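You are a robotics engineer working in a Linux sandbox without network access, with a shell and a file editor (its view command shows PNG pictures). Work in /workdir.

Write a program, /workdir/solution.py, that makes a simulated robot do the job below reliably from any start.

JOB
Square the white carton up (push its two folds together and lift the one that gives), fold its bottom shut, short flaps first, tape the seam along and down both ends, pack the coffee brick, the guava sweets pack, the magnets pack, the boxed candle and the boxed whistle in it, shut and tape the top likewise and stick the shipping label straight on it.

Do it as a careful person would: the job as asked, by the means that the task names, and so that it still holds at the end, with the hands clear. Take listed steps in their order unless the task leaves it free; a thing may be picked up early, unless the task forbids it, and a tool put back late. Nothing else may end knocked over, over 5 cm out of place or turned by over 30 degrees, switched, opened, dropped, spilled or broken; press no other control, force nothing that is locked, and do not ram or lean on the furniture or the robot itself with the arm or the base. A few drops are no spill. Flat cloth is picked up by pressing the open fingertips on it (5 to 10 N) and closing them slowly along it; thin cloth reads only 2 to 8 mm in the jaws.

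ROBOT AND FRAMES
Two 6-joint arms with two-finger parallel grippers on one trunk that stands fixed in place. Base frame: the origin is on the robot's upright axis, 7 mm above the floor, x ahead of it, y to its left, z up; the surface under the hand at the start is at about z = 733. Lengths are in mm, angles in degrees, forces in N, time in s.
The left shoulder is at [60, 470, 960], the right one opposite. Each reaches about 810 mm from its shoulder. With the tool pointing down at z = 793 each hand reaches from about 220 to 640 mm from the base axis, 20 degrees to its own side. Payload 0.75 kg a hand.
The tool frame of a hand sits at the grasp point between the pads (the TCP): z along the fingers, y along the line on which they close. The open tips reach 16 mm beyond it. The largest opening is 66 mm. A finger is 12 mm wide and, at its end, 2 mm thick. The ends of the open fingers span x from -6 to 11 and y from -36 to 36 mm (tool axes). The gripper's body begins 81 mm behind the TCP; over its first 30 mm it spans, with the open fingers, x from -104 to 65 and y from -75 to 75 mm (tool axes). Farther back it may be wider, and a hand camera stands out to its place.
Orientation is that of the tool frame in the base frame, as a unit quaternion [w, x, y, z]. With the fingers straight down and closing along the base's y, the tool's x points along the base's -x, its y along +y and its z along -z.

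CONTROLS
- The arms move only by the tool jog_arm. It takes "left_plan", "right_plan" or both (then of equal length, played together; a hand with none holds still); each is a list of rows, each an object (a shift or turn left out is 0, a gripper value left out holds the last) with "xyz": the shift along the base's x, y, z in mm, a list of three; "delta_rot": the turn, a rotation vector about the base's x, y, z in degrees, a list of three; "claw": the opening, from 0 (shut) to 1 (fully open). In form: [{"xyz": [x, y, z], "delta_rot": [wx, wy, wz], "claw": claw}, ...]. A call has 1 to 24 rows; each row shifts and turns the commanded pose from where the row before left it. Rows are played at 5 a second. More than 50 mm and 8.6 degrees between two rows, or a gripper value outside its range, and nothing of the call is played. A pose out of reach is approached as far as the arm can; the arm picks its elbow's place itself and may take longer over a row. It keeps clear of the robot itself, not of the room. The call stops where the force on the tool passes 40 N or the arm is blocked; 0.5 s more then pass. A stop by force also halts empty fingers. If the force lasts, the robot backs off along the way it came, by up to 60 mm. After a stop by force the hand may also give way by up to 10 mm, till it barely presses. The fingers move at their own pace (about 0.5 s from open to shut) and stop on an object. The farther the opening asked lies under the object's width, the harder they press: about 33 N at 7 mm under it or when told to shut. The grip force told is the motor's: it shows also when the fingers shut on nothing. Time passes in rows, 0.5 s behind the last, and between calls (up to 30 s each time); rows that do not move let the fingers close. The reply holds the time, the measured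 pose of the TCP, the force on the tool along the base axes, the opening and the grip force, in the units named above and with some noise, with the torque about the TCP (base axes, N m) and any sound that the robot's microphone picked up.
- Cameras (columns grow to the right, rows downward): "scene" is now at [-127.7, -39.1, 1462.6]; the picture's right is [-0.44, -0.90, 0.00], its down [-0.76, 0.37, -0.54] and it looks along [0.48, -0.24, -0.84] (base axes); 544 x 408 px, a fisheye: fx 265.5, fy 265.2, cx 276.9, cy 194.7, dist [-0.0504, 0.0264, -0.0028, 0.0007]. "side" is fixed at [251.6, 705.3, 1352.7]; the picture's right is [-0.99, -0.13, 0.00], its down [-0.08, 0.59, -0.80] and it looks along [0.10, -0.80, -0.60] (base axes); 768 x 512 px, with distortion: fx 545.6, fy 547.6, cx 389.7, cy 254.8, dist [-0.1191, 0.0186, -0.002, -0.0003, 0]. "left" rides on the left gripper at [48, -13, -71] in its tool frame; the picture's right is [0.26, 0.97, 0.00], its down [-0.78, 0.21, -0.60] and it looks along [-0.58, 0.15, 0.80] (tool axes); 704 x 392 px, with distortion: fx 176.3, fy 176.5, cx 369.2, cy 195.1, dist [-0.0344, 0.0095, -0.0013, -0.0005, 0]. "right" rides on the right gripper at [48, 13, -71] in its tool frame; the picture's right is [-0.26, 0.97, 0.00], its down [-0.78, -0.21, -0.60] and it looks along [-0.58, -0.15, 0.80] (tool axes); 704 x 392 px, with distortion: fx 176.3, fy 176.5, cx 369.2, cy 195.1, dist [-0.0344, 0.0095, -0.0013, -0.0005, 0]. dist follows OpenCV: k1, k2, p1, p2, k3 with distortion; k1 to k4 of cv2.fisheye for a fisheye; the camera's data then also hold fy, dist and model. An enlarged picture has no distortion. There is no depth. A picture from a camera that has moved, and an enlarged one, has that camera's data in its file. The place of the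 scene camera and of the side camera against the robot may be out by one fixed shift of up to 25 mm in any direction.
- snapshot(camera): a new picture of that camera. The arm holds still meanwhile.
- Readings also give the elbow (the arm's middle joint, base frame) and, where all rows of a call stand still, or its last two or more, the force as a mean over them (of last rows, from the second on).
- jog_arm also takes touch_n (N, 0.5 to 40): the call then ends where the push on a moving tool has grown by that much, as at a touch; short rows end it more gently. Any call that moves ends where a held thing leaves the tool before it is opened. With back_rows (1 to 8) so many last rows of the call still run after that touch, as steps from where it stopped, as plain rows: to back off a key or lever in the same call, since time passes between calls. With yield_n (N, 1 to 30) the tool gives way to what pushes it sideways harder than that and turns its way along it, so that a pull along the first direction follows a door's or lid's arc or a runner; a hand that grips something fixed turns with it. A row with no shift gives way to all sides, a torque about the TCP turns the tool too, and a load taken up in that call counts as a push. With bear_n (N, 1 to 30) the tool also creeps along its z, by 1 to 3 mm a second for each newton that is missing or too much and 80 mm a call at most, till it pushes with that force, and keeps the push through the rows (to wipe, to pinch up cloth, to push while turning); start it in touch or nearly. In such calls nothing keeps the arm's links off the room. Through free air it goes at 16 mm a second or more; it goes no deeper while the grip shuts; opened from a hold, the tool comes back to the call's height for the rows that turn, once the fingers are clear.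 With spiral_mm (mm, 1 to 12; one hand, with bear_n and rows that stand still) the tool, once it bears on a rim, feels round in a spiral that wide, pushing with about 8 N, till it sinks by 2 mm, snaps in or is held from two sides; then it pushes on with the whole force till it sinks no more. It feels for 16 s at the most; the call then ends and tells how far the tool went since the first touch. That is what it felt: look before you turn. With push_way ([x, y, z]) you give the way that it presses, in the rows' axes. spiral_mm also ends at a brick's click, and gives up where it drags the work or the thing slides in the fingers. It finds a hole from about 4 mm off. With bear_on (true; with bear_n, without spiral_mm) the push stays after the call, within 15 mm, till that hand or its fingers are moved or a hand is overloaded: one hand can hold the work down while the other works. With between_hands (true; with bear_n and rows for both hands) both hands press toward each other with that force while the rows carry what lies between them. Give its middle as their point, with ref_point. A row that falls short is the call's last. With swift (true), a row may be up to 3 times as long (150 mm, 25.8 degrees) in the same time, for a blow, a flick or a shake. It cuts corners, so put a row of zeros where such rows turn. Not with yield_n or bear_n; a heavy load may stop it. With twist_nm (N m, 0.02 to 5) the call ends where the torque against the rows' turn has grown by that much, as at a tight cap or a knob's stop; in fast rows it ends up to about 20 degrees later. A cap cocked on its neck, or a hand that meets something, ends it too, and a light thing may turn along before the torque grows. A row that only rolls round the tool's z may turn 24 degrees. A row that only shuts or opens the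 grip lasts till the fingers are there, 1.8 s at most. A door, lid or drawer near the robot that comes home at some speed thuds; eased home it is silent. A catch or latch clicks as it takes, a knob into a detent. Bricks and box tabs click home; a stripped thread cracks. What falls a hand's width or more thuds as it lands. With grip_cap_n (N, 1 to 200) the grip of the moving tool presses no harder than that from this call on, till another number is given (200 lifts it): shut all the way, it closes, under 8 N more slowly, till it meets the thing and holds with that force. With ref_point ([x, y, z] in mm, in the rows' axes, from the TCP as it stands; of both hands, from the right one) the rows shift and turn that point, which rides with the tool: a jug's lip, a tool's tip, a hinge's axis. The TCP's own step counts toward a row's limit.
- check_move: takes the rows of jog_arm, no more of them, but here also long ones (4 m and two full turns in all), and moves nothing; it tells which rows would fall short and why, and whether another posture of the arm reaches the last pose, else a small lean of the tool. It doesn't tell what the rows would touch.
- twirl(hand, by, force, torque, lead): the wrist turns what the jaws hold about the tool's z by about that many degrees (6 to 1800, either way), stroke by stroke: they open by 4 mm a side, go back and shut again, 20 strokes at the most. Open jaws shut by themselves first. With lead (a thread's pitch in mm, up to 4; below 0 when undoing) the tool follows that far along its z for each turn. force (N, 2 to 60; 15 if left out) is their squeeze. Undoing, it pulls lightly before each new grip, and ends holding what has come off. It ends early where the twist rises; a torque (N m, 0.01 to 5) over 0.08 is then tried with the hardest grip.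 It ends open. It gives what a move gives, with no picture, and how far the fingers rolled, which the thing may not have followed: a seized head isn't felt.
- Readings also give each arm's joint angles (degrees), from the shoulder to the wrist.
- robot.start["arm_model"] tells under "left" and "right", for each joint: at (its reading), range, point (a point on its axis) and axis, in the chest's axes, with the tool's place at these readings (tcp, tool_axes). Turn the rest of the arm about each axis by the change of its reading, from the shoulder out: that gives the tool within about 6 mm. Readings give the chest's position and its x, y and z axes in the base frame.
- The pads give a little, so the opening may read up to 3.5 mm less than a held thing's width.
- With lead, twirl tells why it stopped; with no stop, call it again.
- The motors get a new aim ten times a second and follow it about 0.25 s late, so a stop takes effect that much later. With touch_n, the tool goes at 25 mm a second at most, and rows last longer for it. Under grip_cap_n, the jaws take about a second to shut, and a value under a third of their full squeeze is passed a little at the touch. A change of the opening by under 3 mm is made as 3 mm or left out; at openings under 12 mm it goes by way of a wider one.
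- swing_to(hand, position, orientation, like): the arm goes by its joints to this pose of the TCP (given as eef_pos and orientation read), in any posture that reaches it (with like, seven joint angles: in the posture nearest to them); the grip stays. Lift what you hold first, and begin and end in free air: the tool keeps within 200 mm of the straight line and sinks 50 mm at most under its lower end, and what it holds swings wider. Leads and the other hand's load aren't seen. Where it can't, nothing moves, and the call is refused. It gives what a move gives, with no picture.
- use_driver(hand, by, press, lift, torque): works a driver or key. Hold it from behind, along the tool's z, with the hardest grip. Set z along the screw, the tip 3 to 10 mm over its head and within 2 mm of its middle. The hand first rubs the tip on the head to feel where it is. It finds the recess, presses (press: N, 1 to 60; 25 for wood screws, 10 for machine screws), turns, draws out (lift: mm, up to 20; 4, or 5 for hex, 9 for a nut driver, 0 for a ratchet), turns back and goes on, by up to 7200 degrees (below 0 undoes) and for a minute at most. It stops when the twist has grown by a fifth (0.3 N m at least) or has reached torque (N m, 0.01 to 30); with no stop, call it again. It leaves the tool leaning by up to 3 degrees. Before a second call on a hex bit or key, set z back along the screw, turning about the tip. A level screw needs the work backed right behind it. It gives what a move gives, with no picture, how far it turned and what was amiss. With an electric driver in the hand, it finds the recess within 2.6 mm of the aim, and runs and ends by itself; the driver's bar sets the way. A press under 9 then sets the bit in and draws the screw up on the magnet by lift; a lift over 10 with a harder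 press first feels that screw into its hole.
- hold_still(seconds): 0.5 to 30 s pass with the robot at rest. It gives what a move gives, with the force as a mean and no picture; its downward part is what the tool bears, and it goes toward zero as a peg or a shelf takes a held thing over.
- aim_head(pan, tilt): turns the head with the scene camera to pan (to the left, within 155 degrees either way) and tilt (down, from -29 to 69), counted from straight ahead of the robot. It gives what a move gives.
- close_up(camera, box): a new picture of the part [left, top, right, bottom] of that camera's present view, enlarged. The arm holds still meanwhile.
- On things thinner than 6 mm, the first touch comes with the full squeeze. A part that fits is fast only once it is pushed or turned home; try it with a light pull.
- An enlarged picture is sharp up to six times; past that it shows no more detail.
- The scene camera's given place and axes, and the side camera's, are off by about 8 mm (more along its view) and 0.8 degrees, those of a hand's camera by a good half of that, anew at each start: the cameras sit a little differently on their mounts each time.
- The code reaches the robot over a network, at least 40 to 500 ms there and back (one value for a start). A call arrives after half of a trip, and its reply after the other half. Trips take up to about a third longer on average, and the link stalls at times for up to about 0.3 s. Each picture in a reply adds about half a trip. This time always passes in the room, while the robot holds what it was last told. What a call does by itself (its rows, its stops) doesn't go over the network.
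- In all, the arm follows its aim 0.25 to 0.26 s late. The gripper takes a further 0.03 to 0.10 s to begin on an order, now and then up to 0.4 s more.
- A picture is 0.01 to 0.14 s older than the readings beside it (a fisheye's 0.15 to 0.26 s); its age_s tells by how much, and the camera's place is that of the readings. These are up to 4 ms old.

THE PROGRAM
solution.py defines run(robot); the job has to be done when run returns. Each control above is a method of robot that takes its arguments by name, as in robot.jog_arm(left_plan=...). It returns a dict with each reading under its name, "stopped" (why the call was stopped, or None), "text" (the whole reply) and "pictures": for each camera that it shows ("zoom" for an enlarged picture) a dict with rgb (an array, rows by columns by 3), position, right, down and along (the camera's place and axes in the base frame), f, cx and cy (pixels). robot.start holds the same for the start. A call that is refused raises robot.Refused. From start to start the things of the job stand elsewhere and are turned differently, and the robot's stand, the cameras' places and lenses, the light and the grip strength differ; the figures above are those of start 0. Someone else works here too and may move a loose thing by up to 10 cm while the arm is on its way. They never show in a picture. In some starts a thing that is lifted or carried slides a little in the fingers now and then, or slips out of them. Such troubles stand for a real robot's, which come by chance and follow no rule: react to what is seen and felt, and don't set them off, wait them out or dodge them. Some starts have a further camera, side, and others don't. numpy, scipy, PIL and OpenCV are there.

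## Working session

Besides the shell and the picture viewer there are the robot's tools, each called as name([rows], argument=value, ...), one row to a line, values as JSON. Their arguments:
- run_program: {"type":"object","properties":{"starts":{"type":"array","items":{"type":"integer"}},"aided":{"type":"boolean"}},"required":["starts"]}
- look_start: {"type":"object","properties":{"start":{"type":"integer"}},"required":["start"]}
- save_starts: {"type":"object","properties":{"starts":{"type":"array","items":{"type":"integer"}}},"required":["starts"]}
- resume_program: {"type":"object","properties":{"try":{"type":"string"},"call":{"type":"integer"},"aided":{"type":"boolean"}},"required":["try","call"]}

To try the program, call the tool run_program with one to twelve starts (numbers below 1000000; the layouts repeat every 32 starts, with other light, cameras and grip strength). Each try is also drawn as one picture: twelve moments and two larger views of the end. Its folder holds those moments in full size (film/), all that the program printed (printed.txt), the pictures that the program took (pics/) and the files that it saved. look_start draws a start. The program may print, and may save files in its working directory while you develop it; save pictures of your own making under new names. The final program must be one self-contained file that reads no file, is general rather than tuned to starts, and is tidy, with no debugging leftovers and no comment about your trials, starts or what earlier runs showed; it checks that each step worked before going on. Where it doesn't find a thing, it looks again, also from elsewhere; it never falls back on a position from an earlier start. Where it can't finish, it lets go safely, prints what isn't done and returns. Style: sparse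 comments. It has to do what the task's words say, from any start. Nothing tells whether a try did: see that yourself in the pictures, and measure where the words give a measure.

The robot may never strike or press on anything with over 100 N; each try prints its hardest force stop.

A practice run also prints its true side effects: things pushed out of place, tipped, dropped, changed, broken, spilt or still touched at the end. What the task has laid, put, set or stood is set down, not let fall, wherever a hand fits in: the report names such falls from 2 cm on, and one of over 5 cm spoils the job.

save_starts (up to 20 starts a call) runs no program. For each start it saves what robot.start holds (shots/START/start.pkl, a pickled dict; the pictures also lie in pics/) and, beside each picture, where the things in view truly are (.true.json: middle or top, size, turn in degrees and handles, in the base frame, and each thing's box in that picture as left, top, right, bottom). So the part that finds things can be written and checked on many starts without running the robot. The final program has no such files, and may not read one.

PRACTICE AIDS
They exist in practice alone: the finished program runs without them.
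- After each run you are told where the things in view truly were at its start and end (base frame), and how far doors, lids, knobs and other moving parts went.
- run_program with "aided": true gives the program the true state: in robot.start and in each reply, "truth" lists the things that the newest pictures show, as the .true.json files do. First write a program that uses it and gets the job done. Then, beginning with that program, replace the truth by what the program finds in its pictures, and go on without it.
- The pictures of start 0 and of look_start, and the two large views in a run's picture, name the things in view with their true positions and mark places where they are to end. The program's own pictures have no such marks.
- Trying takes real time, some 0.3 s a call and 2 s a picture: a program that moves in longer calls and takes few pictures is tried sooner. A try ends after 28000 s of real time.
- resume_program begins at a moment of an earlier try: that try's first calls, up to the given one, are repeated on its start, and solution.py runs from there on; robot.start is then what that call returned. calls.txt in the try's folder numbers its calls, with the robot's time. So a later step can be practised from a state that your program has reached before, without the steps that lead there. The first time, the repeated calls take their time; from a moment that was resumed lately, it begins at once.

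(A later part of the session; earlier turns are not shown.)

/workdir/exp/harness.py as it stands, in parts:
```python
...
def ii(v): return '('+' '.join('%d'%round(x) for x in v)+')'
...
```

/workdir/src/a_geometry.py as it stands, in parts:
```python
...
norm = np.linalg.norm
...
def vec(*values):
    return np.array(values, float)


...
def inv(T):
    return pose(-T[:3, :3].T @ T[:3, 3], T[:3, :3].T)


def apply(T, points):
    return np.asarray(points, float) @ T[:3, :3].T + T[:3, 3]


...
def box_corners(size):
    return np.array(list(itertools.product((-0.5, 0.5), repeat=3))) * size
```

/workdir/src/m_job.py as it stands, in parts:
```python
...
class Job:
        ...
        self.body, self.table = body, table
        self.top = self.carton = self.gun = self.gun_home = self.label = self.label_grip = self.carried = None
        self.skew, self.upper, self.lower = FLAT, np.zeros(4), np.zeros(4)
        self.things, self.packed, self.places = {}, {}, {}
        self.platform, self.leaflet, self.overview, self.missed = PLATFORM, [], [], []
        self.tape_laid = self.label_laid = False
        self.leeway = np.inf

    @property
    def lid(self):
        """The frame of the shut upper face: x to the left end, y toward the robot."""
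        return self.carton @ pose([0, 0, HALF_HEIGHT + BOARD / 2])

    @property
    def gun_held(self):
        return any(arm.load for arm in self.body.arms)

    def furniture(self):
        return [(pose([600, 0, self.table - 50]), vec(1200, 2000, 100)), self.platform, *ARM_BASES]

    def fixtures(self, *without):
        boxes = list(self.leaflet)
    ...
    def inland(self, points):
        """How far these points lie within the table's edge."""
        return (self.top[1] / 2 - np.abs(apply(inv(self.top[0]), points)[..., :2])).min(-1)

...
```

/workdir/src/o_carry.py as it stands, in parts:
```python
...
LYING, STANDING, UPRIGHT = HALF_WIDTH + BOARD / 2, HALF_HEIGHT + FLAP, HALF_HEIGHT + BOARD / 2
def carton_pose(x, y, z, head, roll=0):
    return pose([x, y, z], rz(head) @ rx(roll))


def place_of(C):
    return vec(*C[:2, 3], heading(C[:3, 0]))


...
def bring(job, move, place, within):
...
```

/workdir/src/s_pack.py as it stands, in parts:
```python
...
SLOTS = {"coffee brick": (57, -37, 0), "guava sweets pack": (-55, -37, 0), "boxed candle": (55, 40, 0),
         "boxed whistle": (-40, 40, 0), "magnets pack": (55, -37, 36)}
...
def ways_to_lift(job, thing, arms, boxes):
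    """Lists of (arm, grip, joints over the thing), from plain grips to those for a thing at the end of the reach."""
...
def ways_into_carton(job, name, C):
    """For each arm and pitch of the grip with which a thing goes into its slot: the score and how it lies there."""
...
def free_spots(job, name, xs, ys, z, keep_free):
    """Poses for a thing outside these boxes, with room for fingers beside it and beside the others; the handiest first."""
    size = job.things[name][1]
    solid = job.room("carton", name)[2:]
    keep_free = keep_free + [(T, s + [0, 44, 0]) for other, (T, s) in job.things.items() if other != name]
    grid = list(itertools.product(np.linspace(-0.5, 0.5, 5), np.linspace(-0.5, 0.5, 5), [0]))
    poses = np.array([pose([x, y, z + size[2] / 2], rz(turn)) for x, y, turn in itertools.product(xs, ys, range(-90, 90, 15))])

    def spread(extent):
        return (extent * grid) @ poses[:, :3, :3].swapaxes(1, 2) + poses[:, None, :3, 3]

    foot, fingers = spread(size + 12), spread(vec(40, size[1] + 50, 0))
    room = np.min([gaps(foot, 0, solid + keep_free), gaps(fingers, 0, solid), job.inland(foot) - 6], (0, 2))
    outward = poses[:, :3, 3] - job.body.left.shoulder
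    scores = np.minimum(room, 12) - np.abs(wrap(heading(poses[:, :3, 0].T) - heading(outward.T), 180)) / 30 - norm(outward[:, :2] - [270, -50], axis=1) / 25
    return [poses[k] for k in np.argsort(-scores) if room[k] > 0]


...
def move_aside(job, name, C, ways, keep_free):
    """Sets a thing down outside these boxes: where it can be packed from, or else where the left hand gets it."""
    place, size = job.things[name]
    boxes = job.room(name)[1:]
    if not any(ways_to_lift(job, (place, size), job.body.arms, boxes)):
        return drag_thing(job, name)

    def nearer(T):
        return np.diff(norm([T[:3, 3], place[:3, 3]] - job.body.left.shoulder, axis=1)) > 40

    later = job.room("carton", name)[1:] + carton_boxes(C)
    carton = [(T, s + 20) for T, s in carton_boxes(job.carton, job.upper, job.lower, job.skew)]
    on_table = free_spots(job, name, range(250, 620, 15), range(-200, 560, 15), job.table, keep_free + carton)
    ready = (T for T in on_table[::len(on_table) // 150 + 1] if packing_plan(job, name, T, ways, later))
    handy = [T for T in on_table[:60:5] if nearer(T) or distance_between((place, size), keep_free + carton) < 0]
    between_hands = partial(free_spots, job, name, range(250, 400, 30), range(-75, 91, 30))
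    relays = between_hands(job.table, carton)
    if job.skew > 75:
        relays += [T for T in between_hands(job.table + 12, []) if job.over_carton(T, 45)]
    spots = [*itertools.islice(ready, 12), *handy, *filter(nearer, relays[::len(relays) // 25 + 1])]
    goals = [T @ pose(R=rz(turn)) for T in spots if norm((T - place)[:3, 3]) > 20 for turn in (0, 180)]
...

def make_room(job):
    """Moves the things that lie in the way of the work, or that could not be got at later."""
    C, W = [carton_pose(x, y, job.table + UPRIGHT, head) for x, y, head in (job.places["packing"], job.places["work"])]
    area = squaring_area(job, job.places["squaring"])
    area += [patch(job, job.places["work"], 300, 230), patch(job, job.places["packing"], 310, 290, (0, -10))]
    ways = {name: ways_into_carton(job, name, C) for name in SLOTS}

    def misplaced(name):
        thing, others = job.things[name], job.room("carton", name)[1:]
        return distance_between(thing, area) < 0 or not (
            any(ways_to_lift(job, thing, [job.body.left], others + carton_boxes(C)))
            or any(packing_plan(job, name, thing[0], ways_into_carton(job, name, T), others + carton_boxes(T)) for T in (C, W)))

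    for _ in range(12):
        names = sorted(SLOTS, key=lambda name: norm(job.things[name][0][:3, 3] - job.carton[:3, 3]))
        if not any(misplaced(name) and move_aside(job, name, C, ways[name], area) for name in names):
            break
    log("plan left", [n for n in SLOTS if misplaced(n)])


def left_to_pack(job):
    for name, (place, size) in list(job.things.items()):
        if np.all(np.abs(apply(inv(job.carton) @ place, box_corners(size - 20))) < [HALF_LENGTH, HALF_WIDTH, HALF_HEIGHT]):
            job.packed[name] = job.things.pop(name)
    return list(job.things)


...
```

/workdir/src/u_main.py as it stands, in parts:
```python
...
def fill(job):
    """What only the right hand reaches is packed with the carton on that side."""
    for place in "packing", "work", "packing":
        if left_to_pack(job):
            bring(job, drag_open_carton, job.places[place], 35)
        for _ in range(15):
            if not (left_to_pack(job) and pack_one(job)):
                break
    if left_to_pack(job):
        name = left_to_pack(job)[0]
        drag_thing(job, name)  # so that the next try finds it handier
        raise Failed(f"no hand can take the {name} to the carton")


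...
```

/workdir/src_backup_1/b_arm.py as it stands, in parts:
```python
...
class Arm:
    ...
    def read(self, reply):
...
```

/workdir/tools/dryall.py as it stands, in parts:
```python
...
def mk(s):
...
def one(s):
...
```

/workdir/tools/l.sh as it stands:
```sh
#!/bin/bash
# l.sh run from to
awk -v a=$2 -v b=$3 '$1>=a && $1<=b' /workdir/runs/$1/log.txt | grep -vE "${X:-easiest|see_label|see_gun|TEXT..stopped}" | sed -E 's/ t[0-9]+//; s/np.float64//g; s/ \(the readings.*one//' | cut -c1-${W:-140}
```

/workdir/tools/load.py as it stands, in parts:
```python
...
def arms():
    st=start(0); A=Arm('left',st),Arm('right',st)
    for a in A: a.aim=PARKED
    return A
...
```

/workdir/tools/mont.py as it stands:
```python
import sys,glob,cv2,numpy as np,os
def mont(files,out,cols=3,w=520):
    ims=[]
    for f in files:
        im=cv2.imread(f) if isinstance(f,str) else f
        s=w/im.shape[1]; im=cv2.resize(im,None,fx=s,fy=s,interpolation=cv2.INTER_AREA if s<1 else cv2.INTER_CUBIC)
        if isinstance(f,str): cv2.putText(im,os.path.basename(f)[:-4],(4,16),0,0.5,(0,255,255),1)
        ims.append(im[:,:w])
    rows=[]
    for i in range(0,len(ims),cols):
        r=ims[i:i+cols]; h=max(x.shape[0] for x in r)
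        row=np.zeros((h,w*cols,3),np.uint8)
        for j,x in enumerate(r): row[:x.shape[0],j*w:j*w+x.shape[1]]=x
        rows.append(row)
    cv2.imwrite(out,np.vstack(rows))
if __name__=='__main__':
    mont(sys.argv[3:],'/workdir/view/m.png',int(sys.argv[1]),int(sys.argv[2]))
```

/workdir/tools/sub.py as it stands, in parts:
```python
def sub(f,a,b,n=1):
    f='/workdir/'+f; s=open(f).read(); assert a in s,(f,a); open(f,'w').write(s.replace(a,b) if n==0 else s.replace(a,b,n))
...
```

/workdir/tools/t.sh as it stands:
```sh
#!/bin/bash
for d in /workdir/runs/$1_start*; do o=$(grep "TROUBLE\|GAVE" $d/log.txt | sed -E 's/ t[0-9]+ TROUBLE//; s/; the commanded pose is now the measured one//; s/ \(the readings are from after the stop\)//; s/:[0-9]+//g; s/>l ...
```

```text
truly, at the end (base frame, mm): white carton middle [392.0, -84.0, 785.0], turned -69.0 degrees; coffee brick middle [321.0, -53.0, 757.0], turned -69.0 degrees; white carton inside top [311.0, -115.0, 740.0], turned -69.0 degrees; guava sweets pack middle [362.0, -153.0, 754.0], turned -71.0 degrees; magnets pack middle [324.0, -53.0, 787.0], turned -70.0 degrees; boxed candle middle [254.0, -77.0, 758.0], turned 107.0 degrees; boxed whistle middle [294.0, -164.0, 756.0], turned -70.0 degrees; shipping label middle [276.0, -129.0, 837.0], turned 20.0 degrees; red tape gun middle [317.0, -581.0, 761.0], turned 11.0 degrees; label feeder middle [490.0, -409.0, 770.0], turned -108.0 degrees; white carton right top flap middle [339.0, -189.0, 831.0], turned to 90.0 degrees (shut 90.0, open 0.0); white carton right wall middle [354.0, -230.0, 785.0], turned to 89.5 degrees (shut 90.0, open 0.0)
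truly, parts that move: white carton left wall turns from 90 (shut) to 0 (open) degrees: 2 at the start, 2 to 96.3 on the way, 89.5 at the end; white carton left bottom flap turns from 90 (shut) to 0 (open) degrees: 0 at the start, 0 to 93.9 on the way, 89.7 at the end; white carton left top flap turns from 90 (shut) to 0 (open) degrees: 0 at the start, 0 to 90 on the way, 90 at the end; white carton front top flap turns from 90 (shut) to 0 (open) degrees: 0 at the start, -1.1 to 90.3 on the way, 90.2 at the end; white carton front bottom flap turns from 90 (shut) to 0 (open) degrees: 0 at the start, -2.2 to 90.3 on the way, 90 at the end; white carton back top flap turns from 90 (shut) to 0 (open) degrees: 0 at the start, -0.5 to 90.3 on the way, 90.2 at the end; white carton back wall turns from 90 (shut) to 0 (open) degrees: 178 at the start, 83.7 to 178 on the way, 90.5 at the end; white carton back bottom flap turns from 90 (shut) to 0 (open) degrees: 0 at the start, -1 to 90.3 on the way, 90 at the end

start 227: the program ran to its end; ended at 1279 s after 689 calls; force stops 0; side effects: none; picture: runs/133_start227/film.png
truly, at the start (base frame, mm): white carton middle [312.0, -6.0, 742.0], turned -63.0 degrees; coffee brick middle [263.0, 264.0, 758.0], turned -90.0 degrees; white carton inside top [272.0, -26.0, 828.0], turned -63.0 degrees; guava sweets pack middle [382.0, 252.0, 755.0], turned 37.0 degrees; magnets pack middle [495.0, 36.0, 752.0], turned -13.0 degrees; boxed candle middle [575.0, 271.0, 759.0], turned -36.0 degrees; boxed whistle middle [605.0, 118.0, 757.0], turned 179.0 degrees; shipping label middle [620.0, -257.0, 815.0], turned -81.0 degrees; white carton front bottom flap middle [228.0, -48.0, 742.0], turned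 to 0.0 degrees (shut 90.0, open 0.0); white carton left bottom flap middle [216.0, -15.0, 749.0], turned to 0.0 degrees (shut 90.0, open 0.0); white carton back bottom flap middle [304.0, -200.0, 751.0], turned to 0.0 degrees (shut 90.0, open 0.0); white carton left wall middle [296.0, 25.0, 749.0], turned to 2.0 degrees (shut 90.0, open 0.0); white carton back wall middle [388.0, -158.0, 751.0], turned to 178.0 degrees (shut 90.0, open 0.0); white carton left top flap middle [376.0, 66.0, 749.0], turned to 0.0 degrees (shut 90.0, open 0.0); white carton front top flap middle [396.0, 36.0, 742.0], turned to 0.0 degrees (shut 90.0, open 0.0); white carton back top flap middle [472.0, -116.0, 751.0], turned to 0.0 degrees (shut 90.0, open 0.0)
truly, at the end (base frame, mm): white carton middle [455.0, 14.0, 792.0], turned -70.0 degrees; coffee brick middle [390.0, 52.0, 765.0], turned 113.0 degrees; white carton inside top [373.0, -16.0, 748.0], turned -70.0 degrees; guava sweets pack middle [430.0, -59.0, 762.0], turned 106.0 degrees; magnets pack middle [384.0, 45.0, 795.0], turned 111.0 degrees; boxed candle middle [318.0, 26.0, 766.0], turned 108.0 degrees; boxed whistle middle [353.0, -63.0, 764.0], turned 118.0 degrees; shipping label middle [342.0, -34.0, 845.0], turned 18.0 degrees; red tape gun middle [376.0, -374.0, 769.0], turned 8.0 degrees
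truly, parts that move: white carton front bottom flap turns from 90 (shut) to 0 (open) degrees: 0 at the start, -2.2 to 90.3 on the way, 90 at the end; white carton left bottom flap turns from 90 (shut) to 0 (open) degrees: 0 at the start, 0 to 93.8 on the way, 89.7 at the end; white carton back bottom flap turns from 90 (shut) to 0 (open) degrees: 0 at the start, -1.4 to 90.3 on the way, 90 at the end; white carton left wall turns from 90 (shut) to 0 (open) degrees: 2 at the start, 2 to 98.2 on the way, 88.4 at the end; white carton back wall turns from 90 (shut) to 0 (open) degrees: 178 at the start, 81.8 to 178 on the way, 91.6 at the end; white carton left top flap turns from 90 (shut) to 0 (open) degrees: 0 at the start, 0 to 90.6 on the way, 89.9 at the end; white carton front top flap turns from 90 (shut) to 0 (open) degrees: 0 at the start, -2.6 to 90.3 on the way, 90.2 at the end; white carton back top flap turns from 90 (shut) to 0 (open) degrees: 0 at the start, -0.5 to 90.3 on the way, 90.2 at the end
```

```bash
cd /workdir; bash tools/t.sh 133; grep "whistle  in K" runs/133_start218/log.txt | cut -c1-120; grep -c "CHECKPOINT tidy" runs/133_*/log.txt | tr '\n' ' '; cat src/g_sight.py
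```

```text
== 216
463 the boxed whistle is not to be seen fill>pack_one>move_aside>pick>see_thing
== 217
198 a flap stands open beside the hand tape_seam>lay_tape>press_seam
== 218
399 a move was stopped in row 1 (left hand): the held thing left the tool fill>pack_one>put>fly>travel>move
== 220
57 a move was stopped in row 4 (left hand): the held thing left the tool make_room>move_aside>put>fly>travel>move
237 a move was stopped in row 5 (right hand): the force on the tool passed its limit at 40 N open_carton>square_up>swing_up>move
591 a move was stopped in row 6 (left hand): the held thing left the tool fill>pack_one>pick
== 222
72 a move was stopped in row 6 (left hand): the held thing left the tool make_room>move_aside>pick
419 a move was stopped in row 6 (left hand): the held thing left the tool fill>pack_one>pick
442 a move was stopped in row 5 (left hand): the held thing left the tool fill>pack_one>put>fly>travel>move
517 a move was stopped in row 5 (left hand): the held thing left the tool fill>pack_one>move_aside>pick
546 a move was stopped in row 11 (left hand): the held thing left the tool fill>pack_one>move_aside>put>fly>travel>move
== 223
619 the tape tore tape_seam>lay_tape
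== 224
82 the tape gun is not to be seen survey>survey>see_gun
182 the tape gun is not to be seen survey>survey>see_gun
282 the tape gun is not to be seen survey>survey>see_gun
382 the tape gun is not to be seen survey>survey>see_gun
482 the tape gun is not to be seen survey>survey>see_gun
582 the tape gun is not to be seen survey>survey>see_gun
682 the tape gun is not to be seen survey>survey>see_gun
736 t1633 GAVE UP Failed('the tape gun is not to be seen') main>attempt>survey>survey>see_gun
== 227
623 the right arm does not reach stick_label>take_label>fly
67 t108 boxed whistle  in K (327 -10 -62) want (326 -10 -64) yaw 73.20 tilt 0 e (1 0 1 0 0 0) 53.40 carton (-1 -1 0)
382 t740 boxed whistle  in K (-43 38 -29) want (-40 33 -20) yaw 8.99 tilt 0 e (-1 -2 -5 0 1 0) 53.40 carton (-1 -3 0)
runs/133_start216/log.txt:1 runs/133_start217/log.txt:1 runs/133_start218/log.txt:1 runs/133_start219/log.txt:1 runs/133_start220/log.txt:1 runs/133_start221/log.txt:1 runs/133_start222/log.txt:1 runs/133_start223/log.txt:1 runs/133_start224/log.txt:0 runs/133_start225/log.txt:1 runs/133_start226/log.txt:1 runs/133_start227/log.txt:1 # ---------------------------------------------------------------- finding the things

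TABLE = vec(750, 1210)
THINGS = {"coffee brick": ((100, 55, 36), "red"), "guava sweets pack": ((100, 50, 30), "pink"), "boxed candle": ((85, 40, 38), "yellow"),
          "boxed whistle": ((60, 45, 34), "green"), "magnets pack": ((70, 50, 24), "blue")}
GUN_SOLIDS = [block((127, 20.5, 31), "red", (-88, -17, 29), 11), Solid(circle(36, 8, 54.5), 5, 54, "tape"),
              Solid([*circle(141, -52, 12.5, 10), (75, -25), (80, 0)], 5, 53, "tape"),
              Solid(circle(36, 8, 37.5), 53, 54.3, "red"), Solid(circle(141, -52, 12, 10), 54, 58, "black")]
GUN_SPAN = box_corners([370, 170, 90]) + 29 * Z
LABEL_SIZE = vec(114, 76, 0.4)
LABEL_SOLIDS = [block(LABEL_SIZE, "white", piece=12)]
CARTON_SOLIDS = [block(size, "grey", piece=28) for _, size in carton_boxes(np.eye(4))]
SEAM_TAPE = block((250, 48, 41), "brown", (0, 0, HALF_HEIGHT - 18), 28)


def rectangle(size, middle=(0, 0)):
    return box_corners([*size[:2], 0])[::2, :2] + middle


def fit_pose(pictures, T, solids, spread, pivot=np.eye(4)):
    """The pose near T of a rigid thing; the spread is that of shifts and turns along the axes of its pivot."""
    def model(x):
        return [T @ pivot @ nudged(np.eye(4), x) @ inv(pivot)] * len(solids)
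    x, found, seen = fit(pictures, solids, model, spread)
    return model(x)[0], found, seen


def on_table(shift, turn):
    return shift, shift, 0.7, 0.2, 0.2, turn


def merit(fit):
    *_, found, seen = fit
    return found - 0.45 * seen


best_fit = partial(max, key=merit)


def sure(found, seen, least):
    return found >= max(np.clip(0.45 * seen + 7, 14, least), 0.52 * seen)


def fit_fallen(pictures, T, solids, table, rests, count=10000):
    """The pose of a thing that may lie any way up on these boxes, if the first picture shows its main colour at T.

    The first of several solids may hang over the table's edge."""
    def borne(points):
        return points[:, 2].min() > table - 12 and gaps(points, 0, rests).min() < 16

    random, ray = np.random.default_rng(0), T[:3, 3] - pictures[0].eye
    feet = np.vstack([solid.pieces[:, 0] for solid in solids[1:] or solids])
    turns = Rotation.from_quat(random.normal(size=(count, 4))).as_matrix()
    spots = random.choice(np.vstack([random.choice(s.pieces[:, 0], (500, 4)).mean(1) for s in solids if s.colour == solids[0].colour]), count)
    places = T[:3, 3] - np.einsum("nij,nj->ni", turns, spots)
    places += np.outer(table + random.exponential(9, count) - places[:, 2] - (turns[:, 2] @ feet.T).min(1), ray / ray[2])
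    cover = 0
    for solid, colour in zip(solids, (solids[0].colour, "not wood", "tape")):
        inner = 0.8 * random.choice(solid.pieces[:, 0], 40) + 0.2 * solid.pieces.mean((0, 1))
        shown, seen = colour_at(pictures, inner @ turns.swapaxes(1, 2) + places[:, None], colour)
        cover += (shown - 0.3 * seen).mean(1)
    fits = [(pose(places[k], turns[k]), 0, 0) for k in np.argsort(cover)[-70:]]
    for number, spread in ((70, 14), (12, 12), (4, 5)) if cover.max() > 0 else ():
        fits = [fit_pose(pictures, T, solids, [spread] * 6) for T, _, _ in fits[-number:]]
        fits = sorted(((T, found * borne(apply(T, feet)), seen) for T, found, seen in fits), key=merit)
    return fits[-1]


def levelled(T, height):
    return pose([*T[:2, 3], height], rz(heading(T[:3, 0])))


def face_up(T, size):
    """The same box with its z axis up, or toward the robot if it stands on end."""
    roll = max(range(0, 360, 90), key=lambda a: T[:3, :3] @ rx(a) @ Z @ [-0.2, 0, 1])
    return T @ pose(R=rx(roll)), size[[0, 2, 1]] if roll % 180 else size


def find_platform(pictures):
    """The arms' platform ends where its even grey gives way to the table."""
    T, size = PLATFORM
    across = np.arange(-20, 21)
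    points = apply(T, size / 2 * [1, 0, 1]) + across[:, None, None] * X + np.arange(-300, 301, 4)[:, None] * Y
    changes = sum(np.abs(np.diff(np.float32(p.sample(points)), axis=0)).sum((1, 2)) for p in pictures)
    return shifted(T, across[changes.argmax()] * X), size


def find_table(picture, height):
    """Pose and size of the table's top."""
    plan = Plan(height, (0, -1000), (1100, 800), 8.0)
    T, = candidates([picture], plan, {"table": rectangle(TABLE)}, range(-30, 31), share=0.5)
    shown, seen = colour_at([picture], plan.points, "table")
    local, limits = apply(inv(T), plan.points)[..., :2], np.array([-TABLE / 2, TABLE / 2])

    def score(limits):
        return ((shown - seen / 2) * ramp(np.minimum(local - limits[0], limits[1] - local).min(2), plan.cell)).sum()

    for edge in np.eye(4).reshape(4, 2, 2):
        limits = max((limits + edge * d for d in sorted(range(-96, 97, 4), key=abs)), key=score)
    return T @ pose([*limits.mean(0), 0]), limits[1] - limits[0]


def find_leaflet(picture, top):
    """The box of the instructions that lean at the back of the table, if they are seen."""
    lean, size = pose(133 * Z, ry(27)), vec(4, 420, 297)
    refine = partial(fit_pose, [picture], solids=[block(size, "grey", piece=24)], pivot=inv(lean))
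    T = best_fit(refine(top @ pose([x, y, 0]) @ lean, spread=on_table(35, 3)) for x in (110, 170, 230) for y in range(-350, 351, 70))[0]
    T, found, seen = refine(T, spread=on_table(10, 3))
    log("leaflet", found, seen, ii(apply(inv(top), T[:3, 3])))
    return [(T, size + 12)] if found > max(20, 0.75 * seen) else []


def lying(C):
    return abs(C[2, 2]) < 0.5


def sealed(folds):
    """Only flaps that are known to be taped down are given a fold of exactly 90."""
    return bool(np.all(folds == 90))


def skewed(C, skew, to):
    return C @ ground_frame(np.eye(4), skew) @ inv(ground_frame(np.eye(4), to)) if lying(C) else C


def seated(height, C, skew, upper, lower):
    """The state of a carton that rests at this height. Its upper end is the one that faces up or the robot."""
    if C[2, 2] < C[2, 1]:
        C, skew, upper, lower = C @ pose(R=rx(180)), -skew, lower[[0, 3, 2, 1]], 45 * np.round(upper[[0, 3, 2, 1]] / 45)
    return shifted(C, (height - lowest(carton_boxes(C, 0 * upper, lower, skew))) * Z), skew, upper, lower


def fit_carton(pictures, C, skew, upper, lower, shift=14, turn=4, bend=6):
    """Pose, skew and folds of the carton on the table near these."""
    def state(x):
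        return nudged(skewed(C, skew, skew + x[3]), vec(*x[:2], 0, 0, 0, x[2])), skew + x[3], upper + x[4:] * (not sealed(upper))

    def model(x):
        T, skew, upper = state(x)
        return [part for part, _ in carton_boxes(T, upper, lower, skew)] + [T] * sealed(upper)

    upper = upper * (upper > 8)
    loose = np.where((upper > 15) & (np.abs(upper - 90) > 3), bend, 1.0) if skew < 80 else [0.1] * 4
    spread = [shift, shift, turn, 0.1 if skew > 85 else bend if lying(C) else 1.5, *loose]
    x, found, seen = fit(pictures, CARTON_SOLIDS + [SEAM_TAPE] * sealed(upper), model, spread)
    return *state(x), lower, found, seen


def fit_flaps(pictures, C, skew, upper, lower):
    """As fit_carton, for flaps that may stand at any angle."""
    best = fit_carton(pictures, *fit_carton(pictures, C, skew, upper, lower)[:4])
    for k, proof in ((1, 6), (3, 3), (0, 3), (2, 3)) if best[1] < 45 and not sealed(upper) else ():
        if k % 2 and not lying(C) or best[2][1::2].max() < 25:
            other = best_fit(fit_carton(pictures, *best[:2], np.where(np.arange(4) == k, fold, best[2]), lower, bend=12)
                             for fold in (0, 45, 90 if k % 2 else 95))
            best = other if merit(other) > merit(best) + proof else best
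    return best


def search_carton(pictures, C, skew, upper, lower):
    """As fit_flaps, for a carton that has been pushed about, has toppled or has sunk together."""
    table = lowest(carton_boxes(C, 0 * upper, lower, skew))
    states = [seated(table, C @ pose(R=rx(roll)), skew, upper, lower) for roll in (0, 90, -90) if abs(skew) < 15 or not roll]
    if lying(C) and upper[1] < 30:
        states += [(skewed(C, skew, to), to, upper * (to < 45), lower) for to in (FLAT, 60, 30, 4) if abs(to - skew) > 5]
    for reach, step, turns in (50, 50, [0]), (180, 60, (-40, -20, 0, 20, 40)):
        moves = itertools.product(*[range(-reach, reach + 1, step)] * 2, [0], [0], [0], turns)
        fits = sorted((fit_carton(pictures, nudged(T, move), *shape, 25, 10, 10) for move in moves for T, *shape in states), key=merit)
        best = fit_flaps(pictures, *best_fit(fit_carton(pictures, *rough[:4]) for rough in fits[-6:])[:4])
        if best[4] > 0.66 * best[5]:
            break
    return best
```

View /workdir/runs/133_start224/film.png

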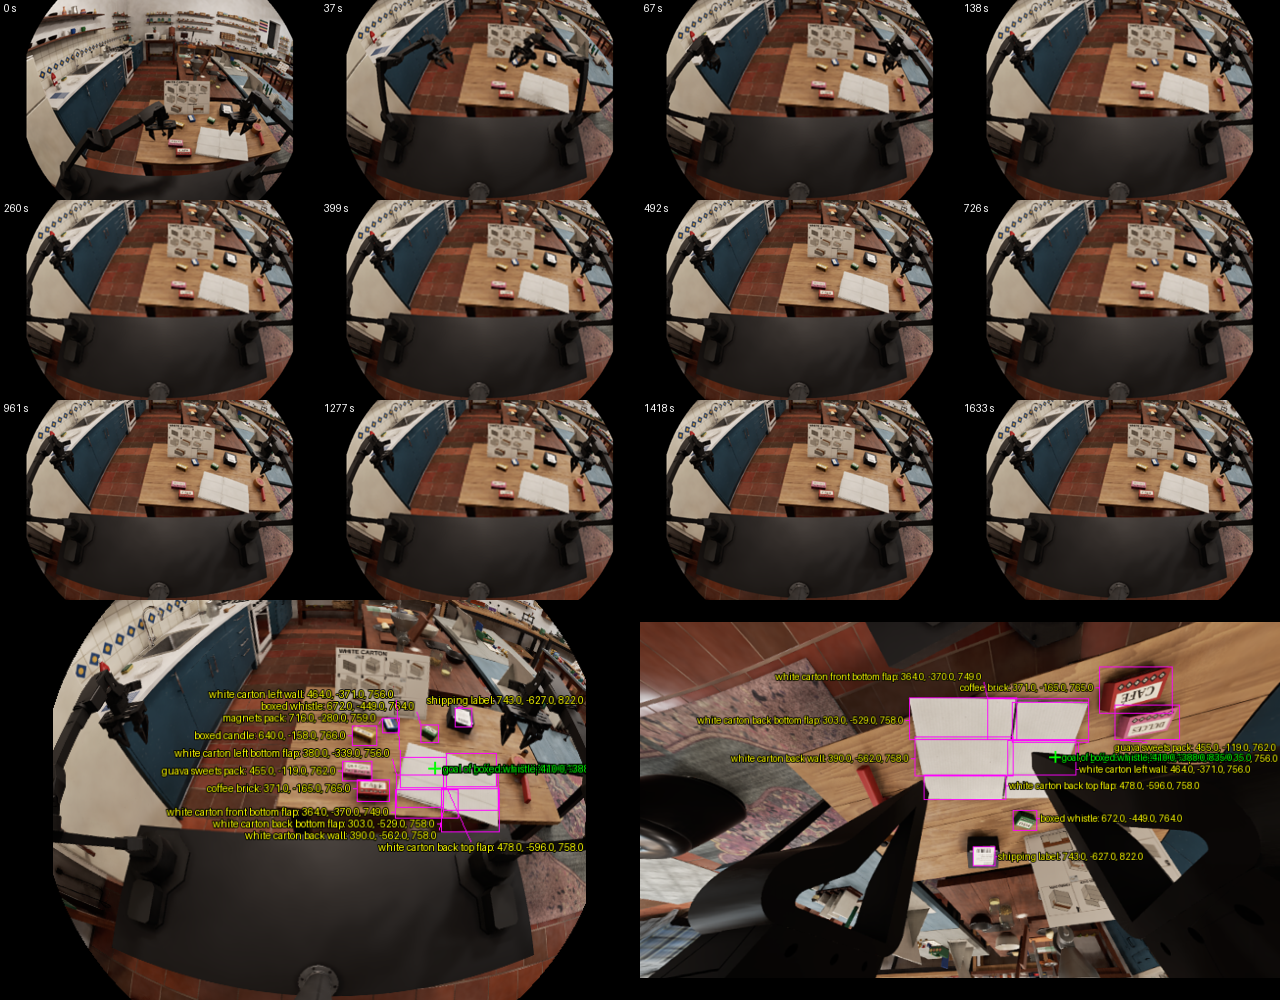

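```bash
cd /workdir && cat tools/fake.py; grep -n "TABLE_PARTS" src/*.py | head; grep -n "class Plan" -A48 src/*.py | cut -d- -f3- | head -70; python3 - <<'E'
import pickle,numpy as np
ST=pickle.load(open('/workdir/shots/stands.pkl','rb'))
print(len(ST),[(k,np.round(v).tolist()) for k,v in ST.items() if np.linalg.norm(v)>75])
E
head -12 runs/133_start224/log.txt | cut -c1-200
```

```text
class Fake:
    last={"text":""};n=0;t=0;fresh=set();Refused=KeyError
    def __getattr__(s,k): return lambda **kw:{'stopped':None}
class Any(np.float64):
    def __lt__(s,o): return o>3
    def __gt__(s,o): return True
    __mul__=__rmul__=lambda s,o:3.
    def __sub__(s,o): return s
def _call(self,control,**kw):
    SPY.n+=1
    for a in self.arms:
        a.read_q=a.aim-a.error; a.read_pose=a.forward(a.read_q); a.width=a.opening or Any(10)
    return {'stopped':None,'text':'heard rip'}
Body.call=_call
_swing=Body.swing
def _sw(s,a,q):
    if len(a.held): raise Failed('swing while holding')
    _swing(s,a,q)
Body.swing=_sw
def _seek(s,name,span,refine,expected,*a,**k): SPY.n+=1; return list(seated(s.table,s.carton,s.skew,s.upper,s.lower)) if name=='carton' else [expected]
Job.seek=_seek
for _m in list(vars(TJob)):
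    if _m.startswith('see_'): delattr(TJob,_m)
for _m in list(globals()):
    if _m.startswith('trace_') or _m in('shot','keep','checkpoint'): globals()[_m]=lambda *a,**k:None
Job.shows_colour=lambda *a:True
seam_is_taped=lambda job:True
src/d_calib.py:6:TABLE_PARTS = [box_corners([560, 410, 0]) + [480, y, 0] for y in (330, -70, -470)]
src/d_calib.py:136:    scenes = [body.close_up("scene", part + plan.z * Z) for part in TABLE_PARTS]
src/m_job.py:77:        self.overview = self.overview or [self.look("scene", None, part + self.table * Z) for part in TABLE_PARTS]
src/c_camera.py:65:class Plan:
    """A grid on a level plane, for views from straight above."""

    def __init__(self, z, low=(100, -750), high=(860, 620), cell=1.5):
        self.z, self.low, self.cell = z, vec(*low), cell
        rows, columns = np.indices(np.int32((vec(*high) - low) / cell))
        self.points = self.point(rows, columns)

    def point(self, row, column):
        return np.stack([self.low[0] + row * self.cell, self.low[1] + column * self.cell, 0.0 * row + self.z], -1)


def blur(image, sigma):
    return cv2.GaussianBlur(image, (0, 0), sigma)


def hsv(rgb):
    return np.moveaxis(cv2.cvtColor(rgb, cv2.COLOR_RGB2HSV).astype(float), -1, 0)
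80 [(113, [-16.0, -99.0, 11.0]), (123, [15.0, -157.0, 8.0]), (128, [122.0, -361.0, 11.0]), (130, [177.0, 117.0, 9.0]), (146, [-102.0, -351.0, 0.0]), (160, [18.0, -320.0, 15.0]), (176, [15.0, 99.0, 11.0])]
32 t69 calib 749.17 [70, 186, 241, 291, 287, 74, 138, 131, 359, 421] [0.7 0.3 0.6 0.4 0.2 0.3 0.3 0.5 0.4 0.3 1.4 1.4] [  3.1 -13.7 -16.2   0.4  -0.4   0.7] [-0.6  0.  -0.4  1.3 -0.6  2.6] [-1.3  0.2 
36 t69 leaflet 62.00 62.00 (207 240 133)
37 t69 see_carton 64/76 at (428 -479 69) err (8 4 2 0) skew 88 (0 0 0 0) W2 B[0 0 0 0] T[0? - 0? 0]
38 t69 see_label 32/34 (6 8 2; -0.3)
82 t94 see_gun 47/134! 24/120! 0/139! 72/274! 0/283! 0/223! 77/265! 0/252! 0/104! 74/184! 69/167! 89/194! FAILED
82 t94 TROUBLE the tape gun is not to be seen survey:2703>survey:1541>see_gun:1448
84 t164 see_carton 64/77 at (429 -479 69) err (8 4 2 0) skew 88 (0 0 0 0) W2 B[0 0 0 0] T[0? 0? 0? 0]
85 t164 see_carton 66/76 at (429 -479 69) err (8 4 2 0) skew 88 (0 0 0 0) W2 B[0 0 0 0] T[0? 0? 0? 0]
86 t164 see_label 32/34 (6 8 2; -0.3)
130 t187 see_gun 47/134! 25/121! 0/143! 73/278! 0/287! 0/222! 78/266! 0/125! 0/261! 83/208! 55/134! 25/127! FAILED
131 t187 see_thing 45/45 coffee br (7 5 2; -0.1) (55 36)
132 t187 see_thing 37/38 guava swe (6 4 2; 0.6) (50 30)
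```

```bash
cd /workdir && time python3 tools/dryall.py 128 -v | cut -c1-200; cat tools/stands.py; ls shots/146 shots/146/pics shots/160/pics; python3 tools/mont.py 2 640 shots/146/pics/000_scene.png shots/160/pics/000_scene.png
```

```text
128: 107c room+4 room 20s FAIL square: Failed('the left arm does not reach') open_carton:12>square_up:70 ['coffee brick', 'guava sweets pack']
{'squaring': (428, -160, 74), 'work': (395, -170, 103.71428571428571), 'packing': (395, 51.0, 97)}
2 t0 plan aside coffee br right (180, 0, 0, 0, 0) (372 -169) (370 -15)
17 t0 plan aside guava swe left (0, -45, -0.2, 24, -6) (456 -124) (610 85)
33 t0 plan aside coffee br left (180, 0, 0, 0, 0) (370 -15) (370 45)
47 t0 plan aside guava swe left (0, -30, -0.2, 0, 0) (610 85) (370 -75)
61 t0 plan left ['coffee brick', 'guava sweets pack']
61 t0 plan slide [('right', 14, ((428, -160, np.float64(69.22468204897322)), 0, 270, 10))]
71 t0 plan slide [('right', 15, ((428, -160, np.float64(69.22468204897322)), 0, 270, 10))]
78 t0 plan slide [('right', 15, ((428, -160, np.float64(69.22468204897322)), 0, 270, 10))]
85 t0 plan slide [('right', 15, ((428, -160, np.float64(69.22468204897322)), 0, 270, 10))]; 
import json,glob,numpy as np,os,pickle
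def T(s):
    o={}
    for f in glob.glob(f'/workdir/shots/{s}/pics/*.true.json'):
        d=json.load(open(f)); d=d if isinstance(d,list) else d.get('things',d)
        for t in d: o[t['name']]=(np.array(t.get('centre',t.get('top'))),t.get('turn',0))
    return o
S={}
for s in sorted(int(d) for d in os.listdir('/workdir/shots') if d.isdigit() and int(d)>31):
    a,b=T(s%32),T(s); n=[k for k in a if k in b]
    S[s]=np.median([b[k][0]-a[k][0] for k in n],0)
    if np.abs(S[s][:2]).max()>12: print(s,s%32,S[s].round(),np.ptp([b[k][0]-a[k][0] for k in n],axis=0).max(),end='; ')
pickle.dump(S,open('/workdir/shots/stands.pkl','wb'))
shots/146:
pics
start.pkl

shots/146/pics:
000_left.json
000_left.png
000_left.true.json
000_right.json
000_right.png
000_right.true.json
000_scene.json
000_scene.png
000_scene.true.json
000_side.json
000_side.png
000_side.true.json

shots/160/pics:
000_left.json
000_left.png
000_left.true.json
000_right.json
000_right.png
000_right.true.json
000_scene.json
000_scene.png
000_scene.true.json
000_side.json
000_side.png
000_side.true.json
real	0m21.230s
user	0m20.885s
sys	0m0.266s
```

View /workdir/view/m.png

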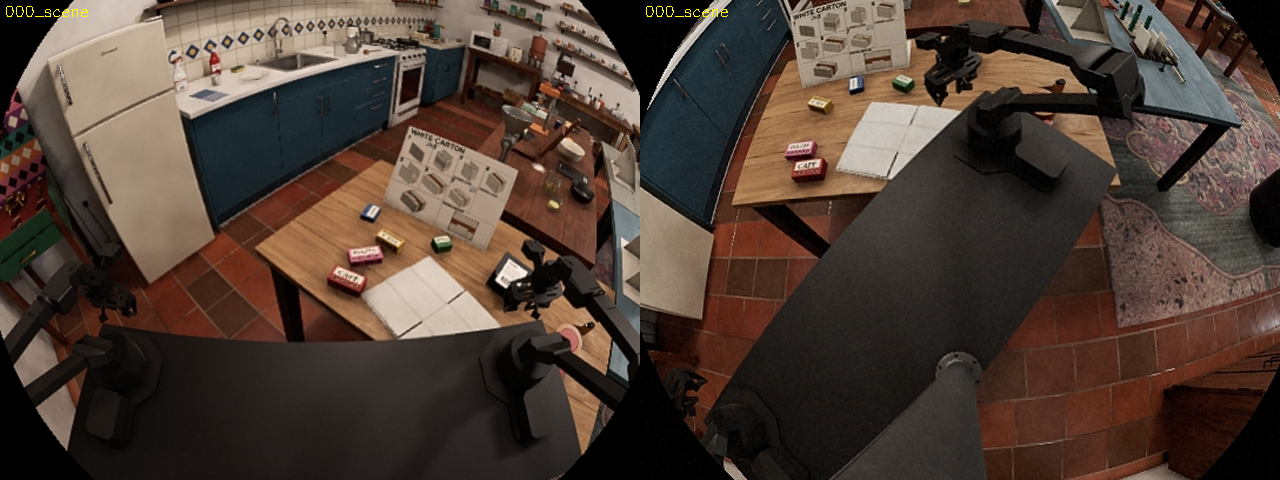

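```bash
cd /workdir && cp -r src src_backup_2 && cat > /tmp/a.py <<'E'
exec(open('/workdir/tools/dryall.py').read().split("def one")[0])
for s in (0,2,12,128,123,130):
    job=mk(s); T,z=job.top; c=apply(T,box_corners([*z,0])[::2])
    print(s,[ii(p[:2]) for p in c], 'gun',ii(place_of(job.gun)),'label',ii(place_of(job.label)),'leaflet',[ii(l[0][:2,3]) for l in job.leaflet], ii(place_of(job.carton)))
job=mk(128)
for name in SLOTS:
    for pl in ((395,-170,104),(395,-120,108),(395,-60,100),(395,0,97)):
        w=ways_into_carton(job,name,carton_pose(*pl[:2],job.table+UPRIGHT,pl[2]))
        print(name[:8],pl,{(a.name[0],p):round(v[0]) for (a,p),v in w.items()})
E
python3 /tmp/a.py; W=200 bash tools/l.sh 133_start227 605 645
```

```text
0 ['(99 -717)', '(209 532)', '(847 -782)', '(956 467)'] gun (345 -512 -20) label (621 -266 -19) leaflet ['(752 103)'] (299 -122 69)
2 ['(-20 -778)', '(196 449)', '(722 -909)', '(939 318)'] gun (313 -577 3) label (466 -402 -18) leaflet ['(645 -56)'] (244 -198 68)
12 ['(-52 -761)', '(262 412)', '(669 -954)', '(983 219)'] gun (299 -618 14) label (441 -425 -24) leaflet ['(717 -150)'] (311 -291 70)
128 ['(225 -1082)', '(330 167)', '(973 -1145)', '(1077 105)'] gun (470 -876 -20) label (745 -629 -19) leaflet ['(875 -260)'] (422 -487 69)
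123 ['(13 -758)', '(307 428)', '(756 -942)', '(1050 244)'] gun (406 -585 -10) label (593 -441 -31) leaflet ['(778 -166)'] (363 -249 94)
130 ['(158 -658)', '(373 569)', '(901 -788)', '(1116 439)'] gun (492 -457 3) label (644 -281 -18) leaflet ['(823 65)'] (422 -78 68)
coffee b (395, -170, 104) {('r', -30): 5, ('r', 0): -4, ('r', 10): 3, ('r', 20): 2, ('r', 30): 5}
coffee b (395, -120, 108) {('r', -30): 5, ('r', 0): -4, ('r', 10): 3, ('r', 20): 3, ('r', 30): 5}
coffee b (395, -60, 100) {('r', -30): 5, ('r', 0): -7, ('r', 10): 2, ('r', 20): 3, ('r', 30): 5}
coffee b (395, 0, 97) {('l', 0): -4, ('l', 10): 1, ('r', -30): 5, ('r', 20): 1, ('r', 30): 5}
guava sw (395, -170, 104) {('r', -30): 5, ('r', 0): -2, ('r', 10): 4, ('r', 20): 5, ('r', 30): 5}
guava sw (395, -120, 108) {('r', -30): 5, ('r', 0): -2, ('r', 10): 4, ('r', 20): 5, ('r', 30): 5}
guava sw (395, -60, 100) {('r', -30): 5, ('r', 0): -2, ('r', 10): 4, ('r', 20): 5, ('r', 30): 5}
guava sw (395, 0, 97) {('l', -30): 5, ('l', 20): 2, ('l', 30): 5, ('r', 0): -2, ('r', 10): 4}
boxed ca (395, -170, 104) {('r', -30): 5, ('r', -20): -9, ('r', 0): -2, ('r', 10): 5, ('r', 20): 6, ('r', 30): 4}
boxed ca (395, -120, 108) {('r', -30): 4, ('r', 0): -3, ('r', 10): 5, ('r', 20): 6, ('r', 30): 4}
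boxed ca (395, -60, 100) {('r', -30): 4, ('r', 20): 3, ('r', 30): 4}
boxed ca (395, 0, 97) {('l', 0): -6, ('r', -30): -9}
boxed wh (395, -170, 104) {('r', -30): -1, ('r', -20): 4, ('r', -10): -1, ('r', 0): 6, ('r', 10): 6, ('r', 20): 3}
boxed wh (395, -120, 108) {('r', -20): 0, ('r', -10): -1, ('r', 0): 6, ('r', 10): 4, ('r', 20): -1}
boxed wh (395, -60, 100) {('r', -10): -1, ('r', 0): 5, ('r', 10): -6}
boxed wh (395, 0, 97) {('l', -30): 3, ('l', 30): -8, ('r', -10): -3}
magnets  (395, -170, 104) {('r', -30): 4, ('r', -20): 3, ('r', 0): -2, ('r', 10): 5, ('r', 20): 6, ('r', 30): 4}
magnets  (395, -120, 108) {('l', -20): -9, ('r', -30): 4, ('r', -20): 3, ('r', 0): -2, ('r', 10): 5, ('r', 20): 6, ('r', 30): 4}
magnets  (395, -60, 100) {('l', -20): -5, ('r', -30): 4, ('r', -20): 3, ('r', 0): -3, ('r', 10): 5, ('r', 20): 6, ('r', 30): 4}
magnets  (395, 0, 97) {('l', -20): -5, ('l', 0): -2, ('l', 10): 4, ('r', -30): 4, ('r', -20): 2, ('r', 20): 5, ('r', 30): 4}
605 see_carton 61/76 at (343 -163 111) err (1 -1 0 0) skew -0 (89 88 89 90) W88 B[90 90? 90? 90?] T[90 90 90 90]
608 tape (26 30 33 34 36 37 38 39 38 39 39 39 0 0 19 24) (26 27 30 33 36 38 27 24 22 23 32 30 0 0 35 30) (44 45 46 46 45 44 43 41 40 35 33 31 52 52 0 0)
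609 CHECKPOINT tape2 real 1382
609 plan slide [('right', 10, (((350.0), (-50.0), (110.91890468571842)), 0, 0, -10))]
614 see_carton 77/85 at (343 -163 111) err (1 -1 0 0) skew -0 (90 90 90 90) W88 B[90? 90? 90 90?] T[90 90 90 90]
623 see_carton 78/82 at (341 -48 112) err (1 0 0 0) skew -1 (90 90 90 90) W88 B[90? 90? 90 90?] T[90 90 90 90]
623 plan label (341 -48 112) -99 None
623 TROUBLE the right arm does not reach stick_label:2769>take_label:2644>fly:1349
627 see_carton 79/84 at (341 -48 111) err (1 0 0 0) skew -1 (90 90 90 90) W88 B[90? 90? 90 90?] T[90 90 90 90]
629 see_carton 82/85 at (341 -48 111) err (0 19 0 0) skew -1 (90 90 90 90) W88? B[90? 90? 90? 90?] T[90? 90? 90? 90?]
631 plan slide [('right', 14, (((370.0), (-20.0), (111.20871060474133)), 0, 0, -10))]
633 see_carton 77/83 at (341 -48 111) err (0 0 0 0) skew -1 (90 90 90 90) W88 B[90? 90? 90 90?] T[90 90 90 90]
644 see_carton 73/79 at (369 -19 111) err (0 0 0 0) skew -1 (90 90 90 90) W88 B[90? 90? 90 90?] T[90 90 90 90]
644 plan label (369 -19 111) 5.24 (-10, 30, -90)
```

```bash
cd /workdir && cat > /tmp/e.py <<'E'
exec(open('/workdir/tools/sub.py').read())
sub('src/m_job.py','''    def furniture(self):''','''    @property
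    def packer(self):
        """The left hand does most of the packing, unless the table ends short of its side."""
        return self.body.arms[int(self.inland(vec(420, 230, 0)) < 0)]

    def furniture(self):''')
sub('src/s_pack.py','''outward = poses[:, :3, 3] - job.body.left.shoulder''','''outward = poses[:, :3, 3] - job.packer.shoulder''')
sub('src/s_pack.py','''or else where the left hand gets it.''','''or else where the packing hand gets it.''')
sub('src/s_pack.py','''place[:3, 3]] - job.body.left.shoulder''','''place[:3, 3]] - job.packer.shoulder''')
sub('src/s_pack.py','''range(250, 620, 15), range(-200, 560, 15), job.table''','''range(250, 680, 15), job.packer.side * np.arange(-200, 760, 15), job.table''')
sub('src/s_pack.py','''def make_room(job):
    """Moves the things that lie in the way of the work, or that could not be got at later."""
    C, W = [carton_pose(x, y, job.table + UPRIGHT, head) for x, y, head in (job.places["packing"], job.places["work"])]
''','''def packing_places(job):
    """Where the carton stands for the packing hand, and for the other one."""
    return [job.places["packing"], job.places["work"]][::job.packer.side]


def make_room(job):
    """Moves the things that lie in the way of the work, or that could not be got at later."""
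    C, W = [carton_pose(x, y, job.table + UPRIGHT, head) for x, y, head in packing_places(job)]
''')
sub('src/s_pack.py','''ways_to_lift(job, thing, [job.body.left],''','''ways_to_lift(job, thing, [job.packer],''')
sub('src/u_main.py','''    """What only the right hand reaches is packed with the carton on that side."""
    for place in "packing", "work", "packing":
        if left_to_pack(job):
            bring(job, drag_open_carton, job.places[place], 35)''','''    for place in (packing_places(job) * 2)[:3]:
        if left_to_pack(job):
            bring(job, drag_open_carton, place, 35)''')
E
python3 /tmp/e.py; time python3 tools/dryall.py 128 -v | cut -c1-200; cat > /tmp/a.py <<'E'
exec(open('/workdir/tools/dryall.py').read().split("def one")[0])
print([round(mk(s).inland(vec(420,230,0))) for s in list(range(32))+[113,123,130]])
print([round(apply(inv(mk(s).top[0]),vec(420,230,0))[1]-mk(s).top[1][1]/2) for s in list(range(32))+[113,123,130,128]])
E
python3 /tmp/a.py
```

```text
128: 79c room+2 FAIL square: Failed('the left arm does not reach') open_carton:12>square_up:70
{'squaring': (428, -160, 74), 'work': (395, -170, 103.71428571428571), 'packing': (395, 51.0, 97)}
2 t0 plan aside coffee br right (180, 0, 0, 0, 0) (372 -169) (340 -745)
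19 t0 plan aside guava swe right (0, 0, 0, 0, 0) (456 -124) (610 -610)
33 t0 plan left []
33 t0 plan slide [('right', 14, ((428, -160, np.float64(69.22468204897322)), 0, 270, 10))]
43 t0 plan slide [('right', 15, ((428, -160, np.float64(69.22468204897322)), 0, 270, 10))]
50 t0 plan slide [('right', 15, ((428, -160, np.float64(69.22468204897322)), 0, 270, 10))]
57 t0 plan slide [('right', 15, ((428, -160, np.float64(69.22468204897322)), 0, 270, 10))]; 
[237, 165, 177, 199, 238, 199, 209, 213, 128, 212, 279, 217, 135, 224, 209, 238, 181, 190, 164, 351, 293, 200, 258, 203, 201, 196, 332, 207, 93, 210, 183, 213, 176, 158, 105]
[-283, -296, -177, -353, -405, -360, -289, -313, -203, -212, -342, -261, -135, -345, -233, -278, -181, -291, -309, -351, -384, -356, -258, -262, -292, -319, -399, -315, -158, -409, -216, -227, -188, -165, -326, 70]
real	0m4.769s
user	0m4.628s
sys	0m0.124s
```

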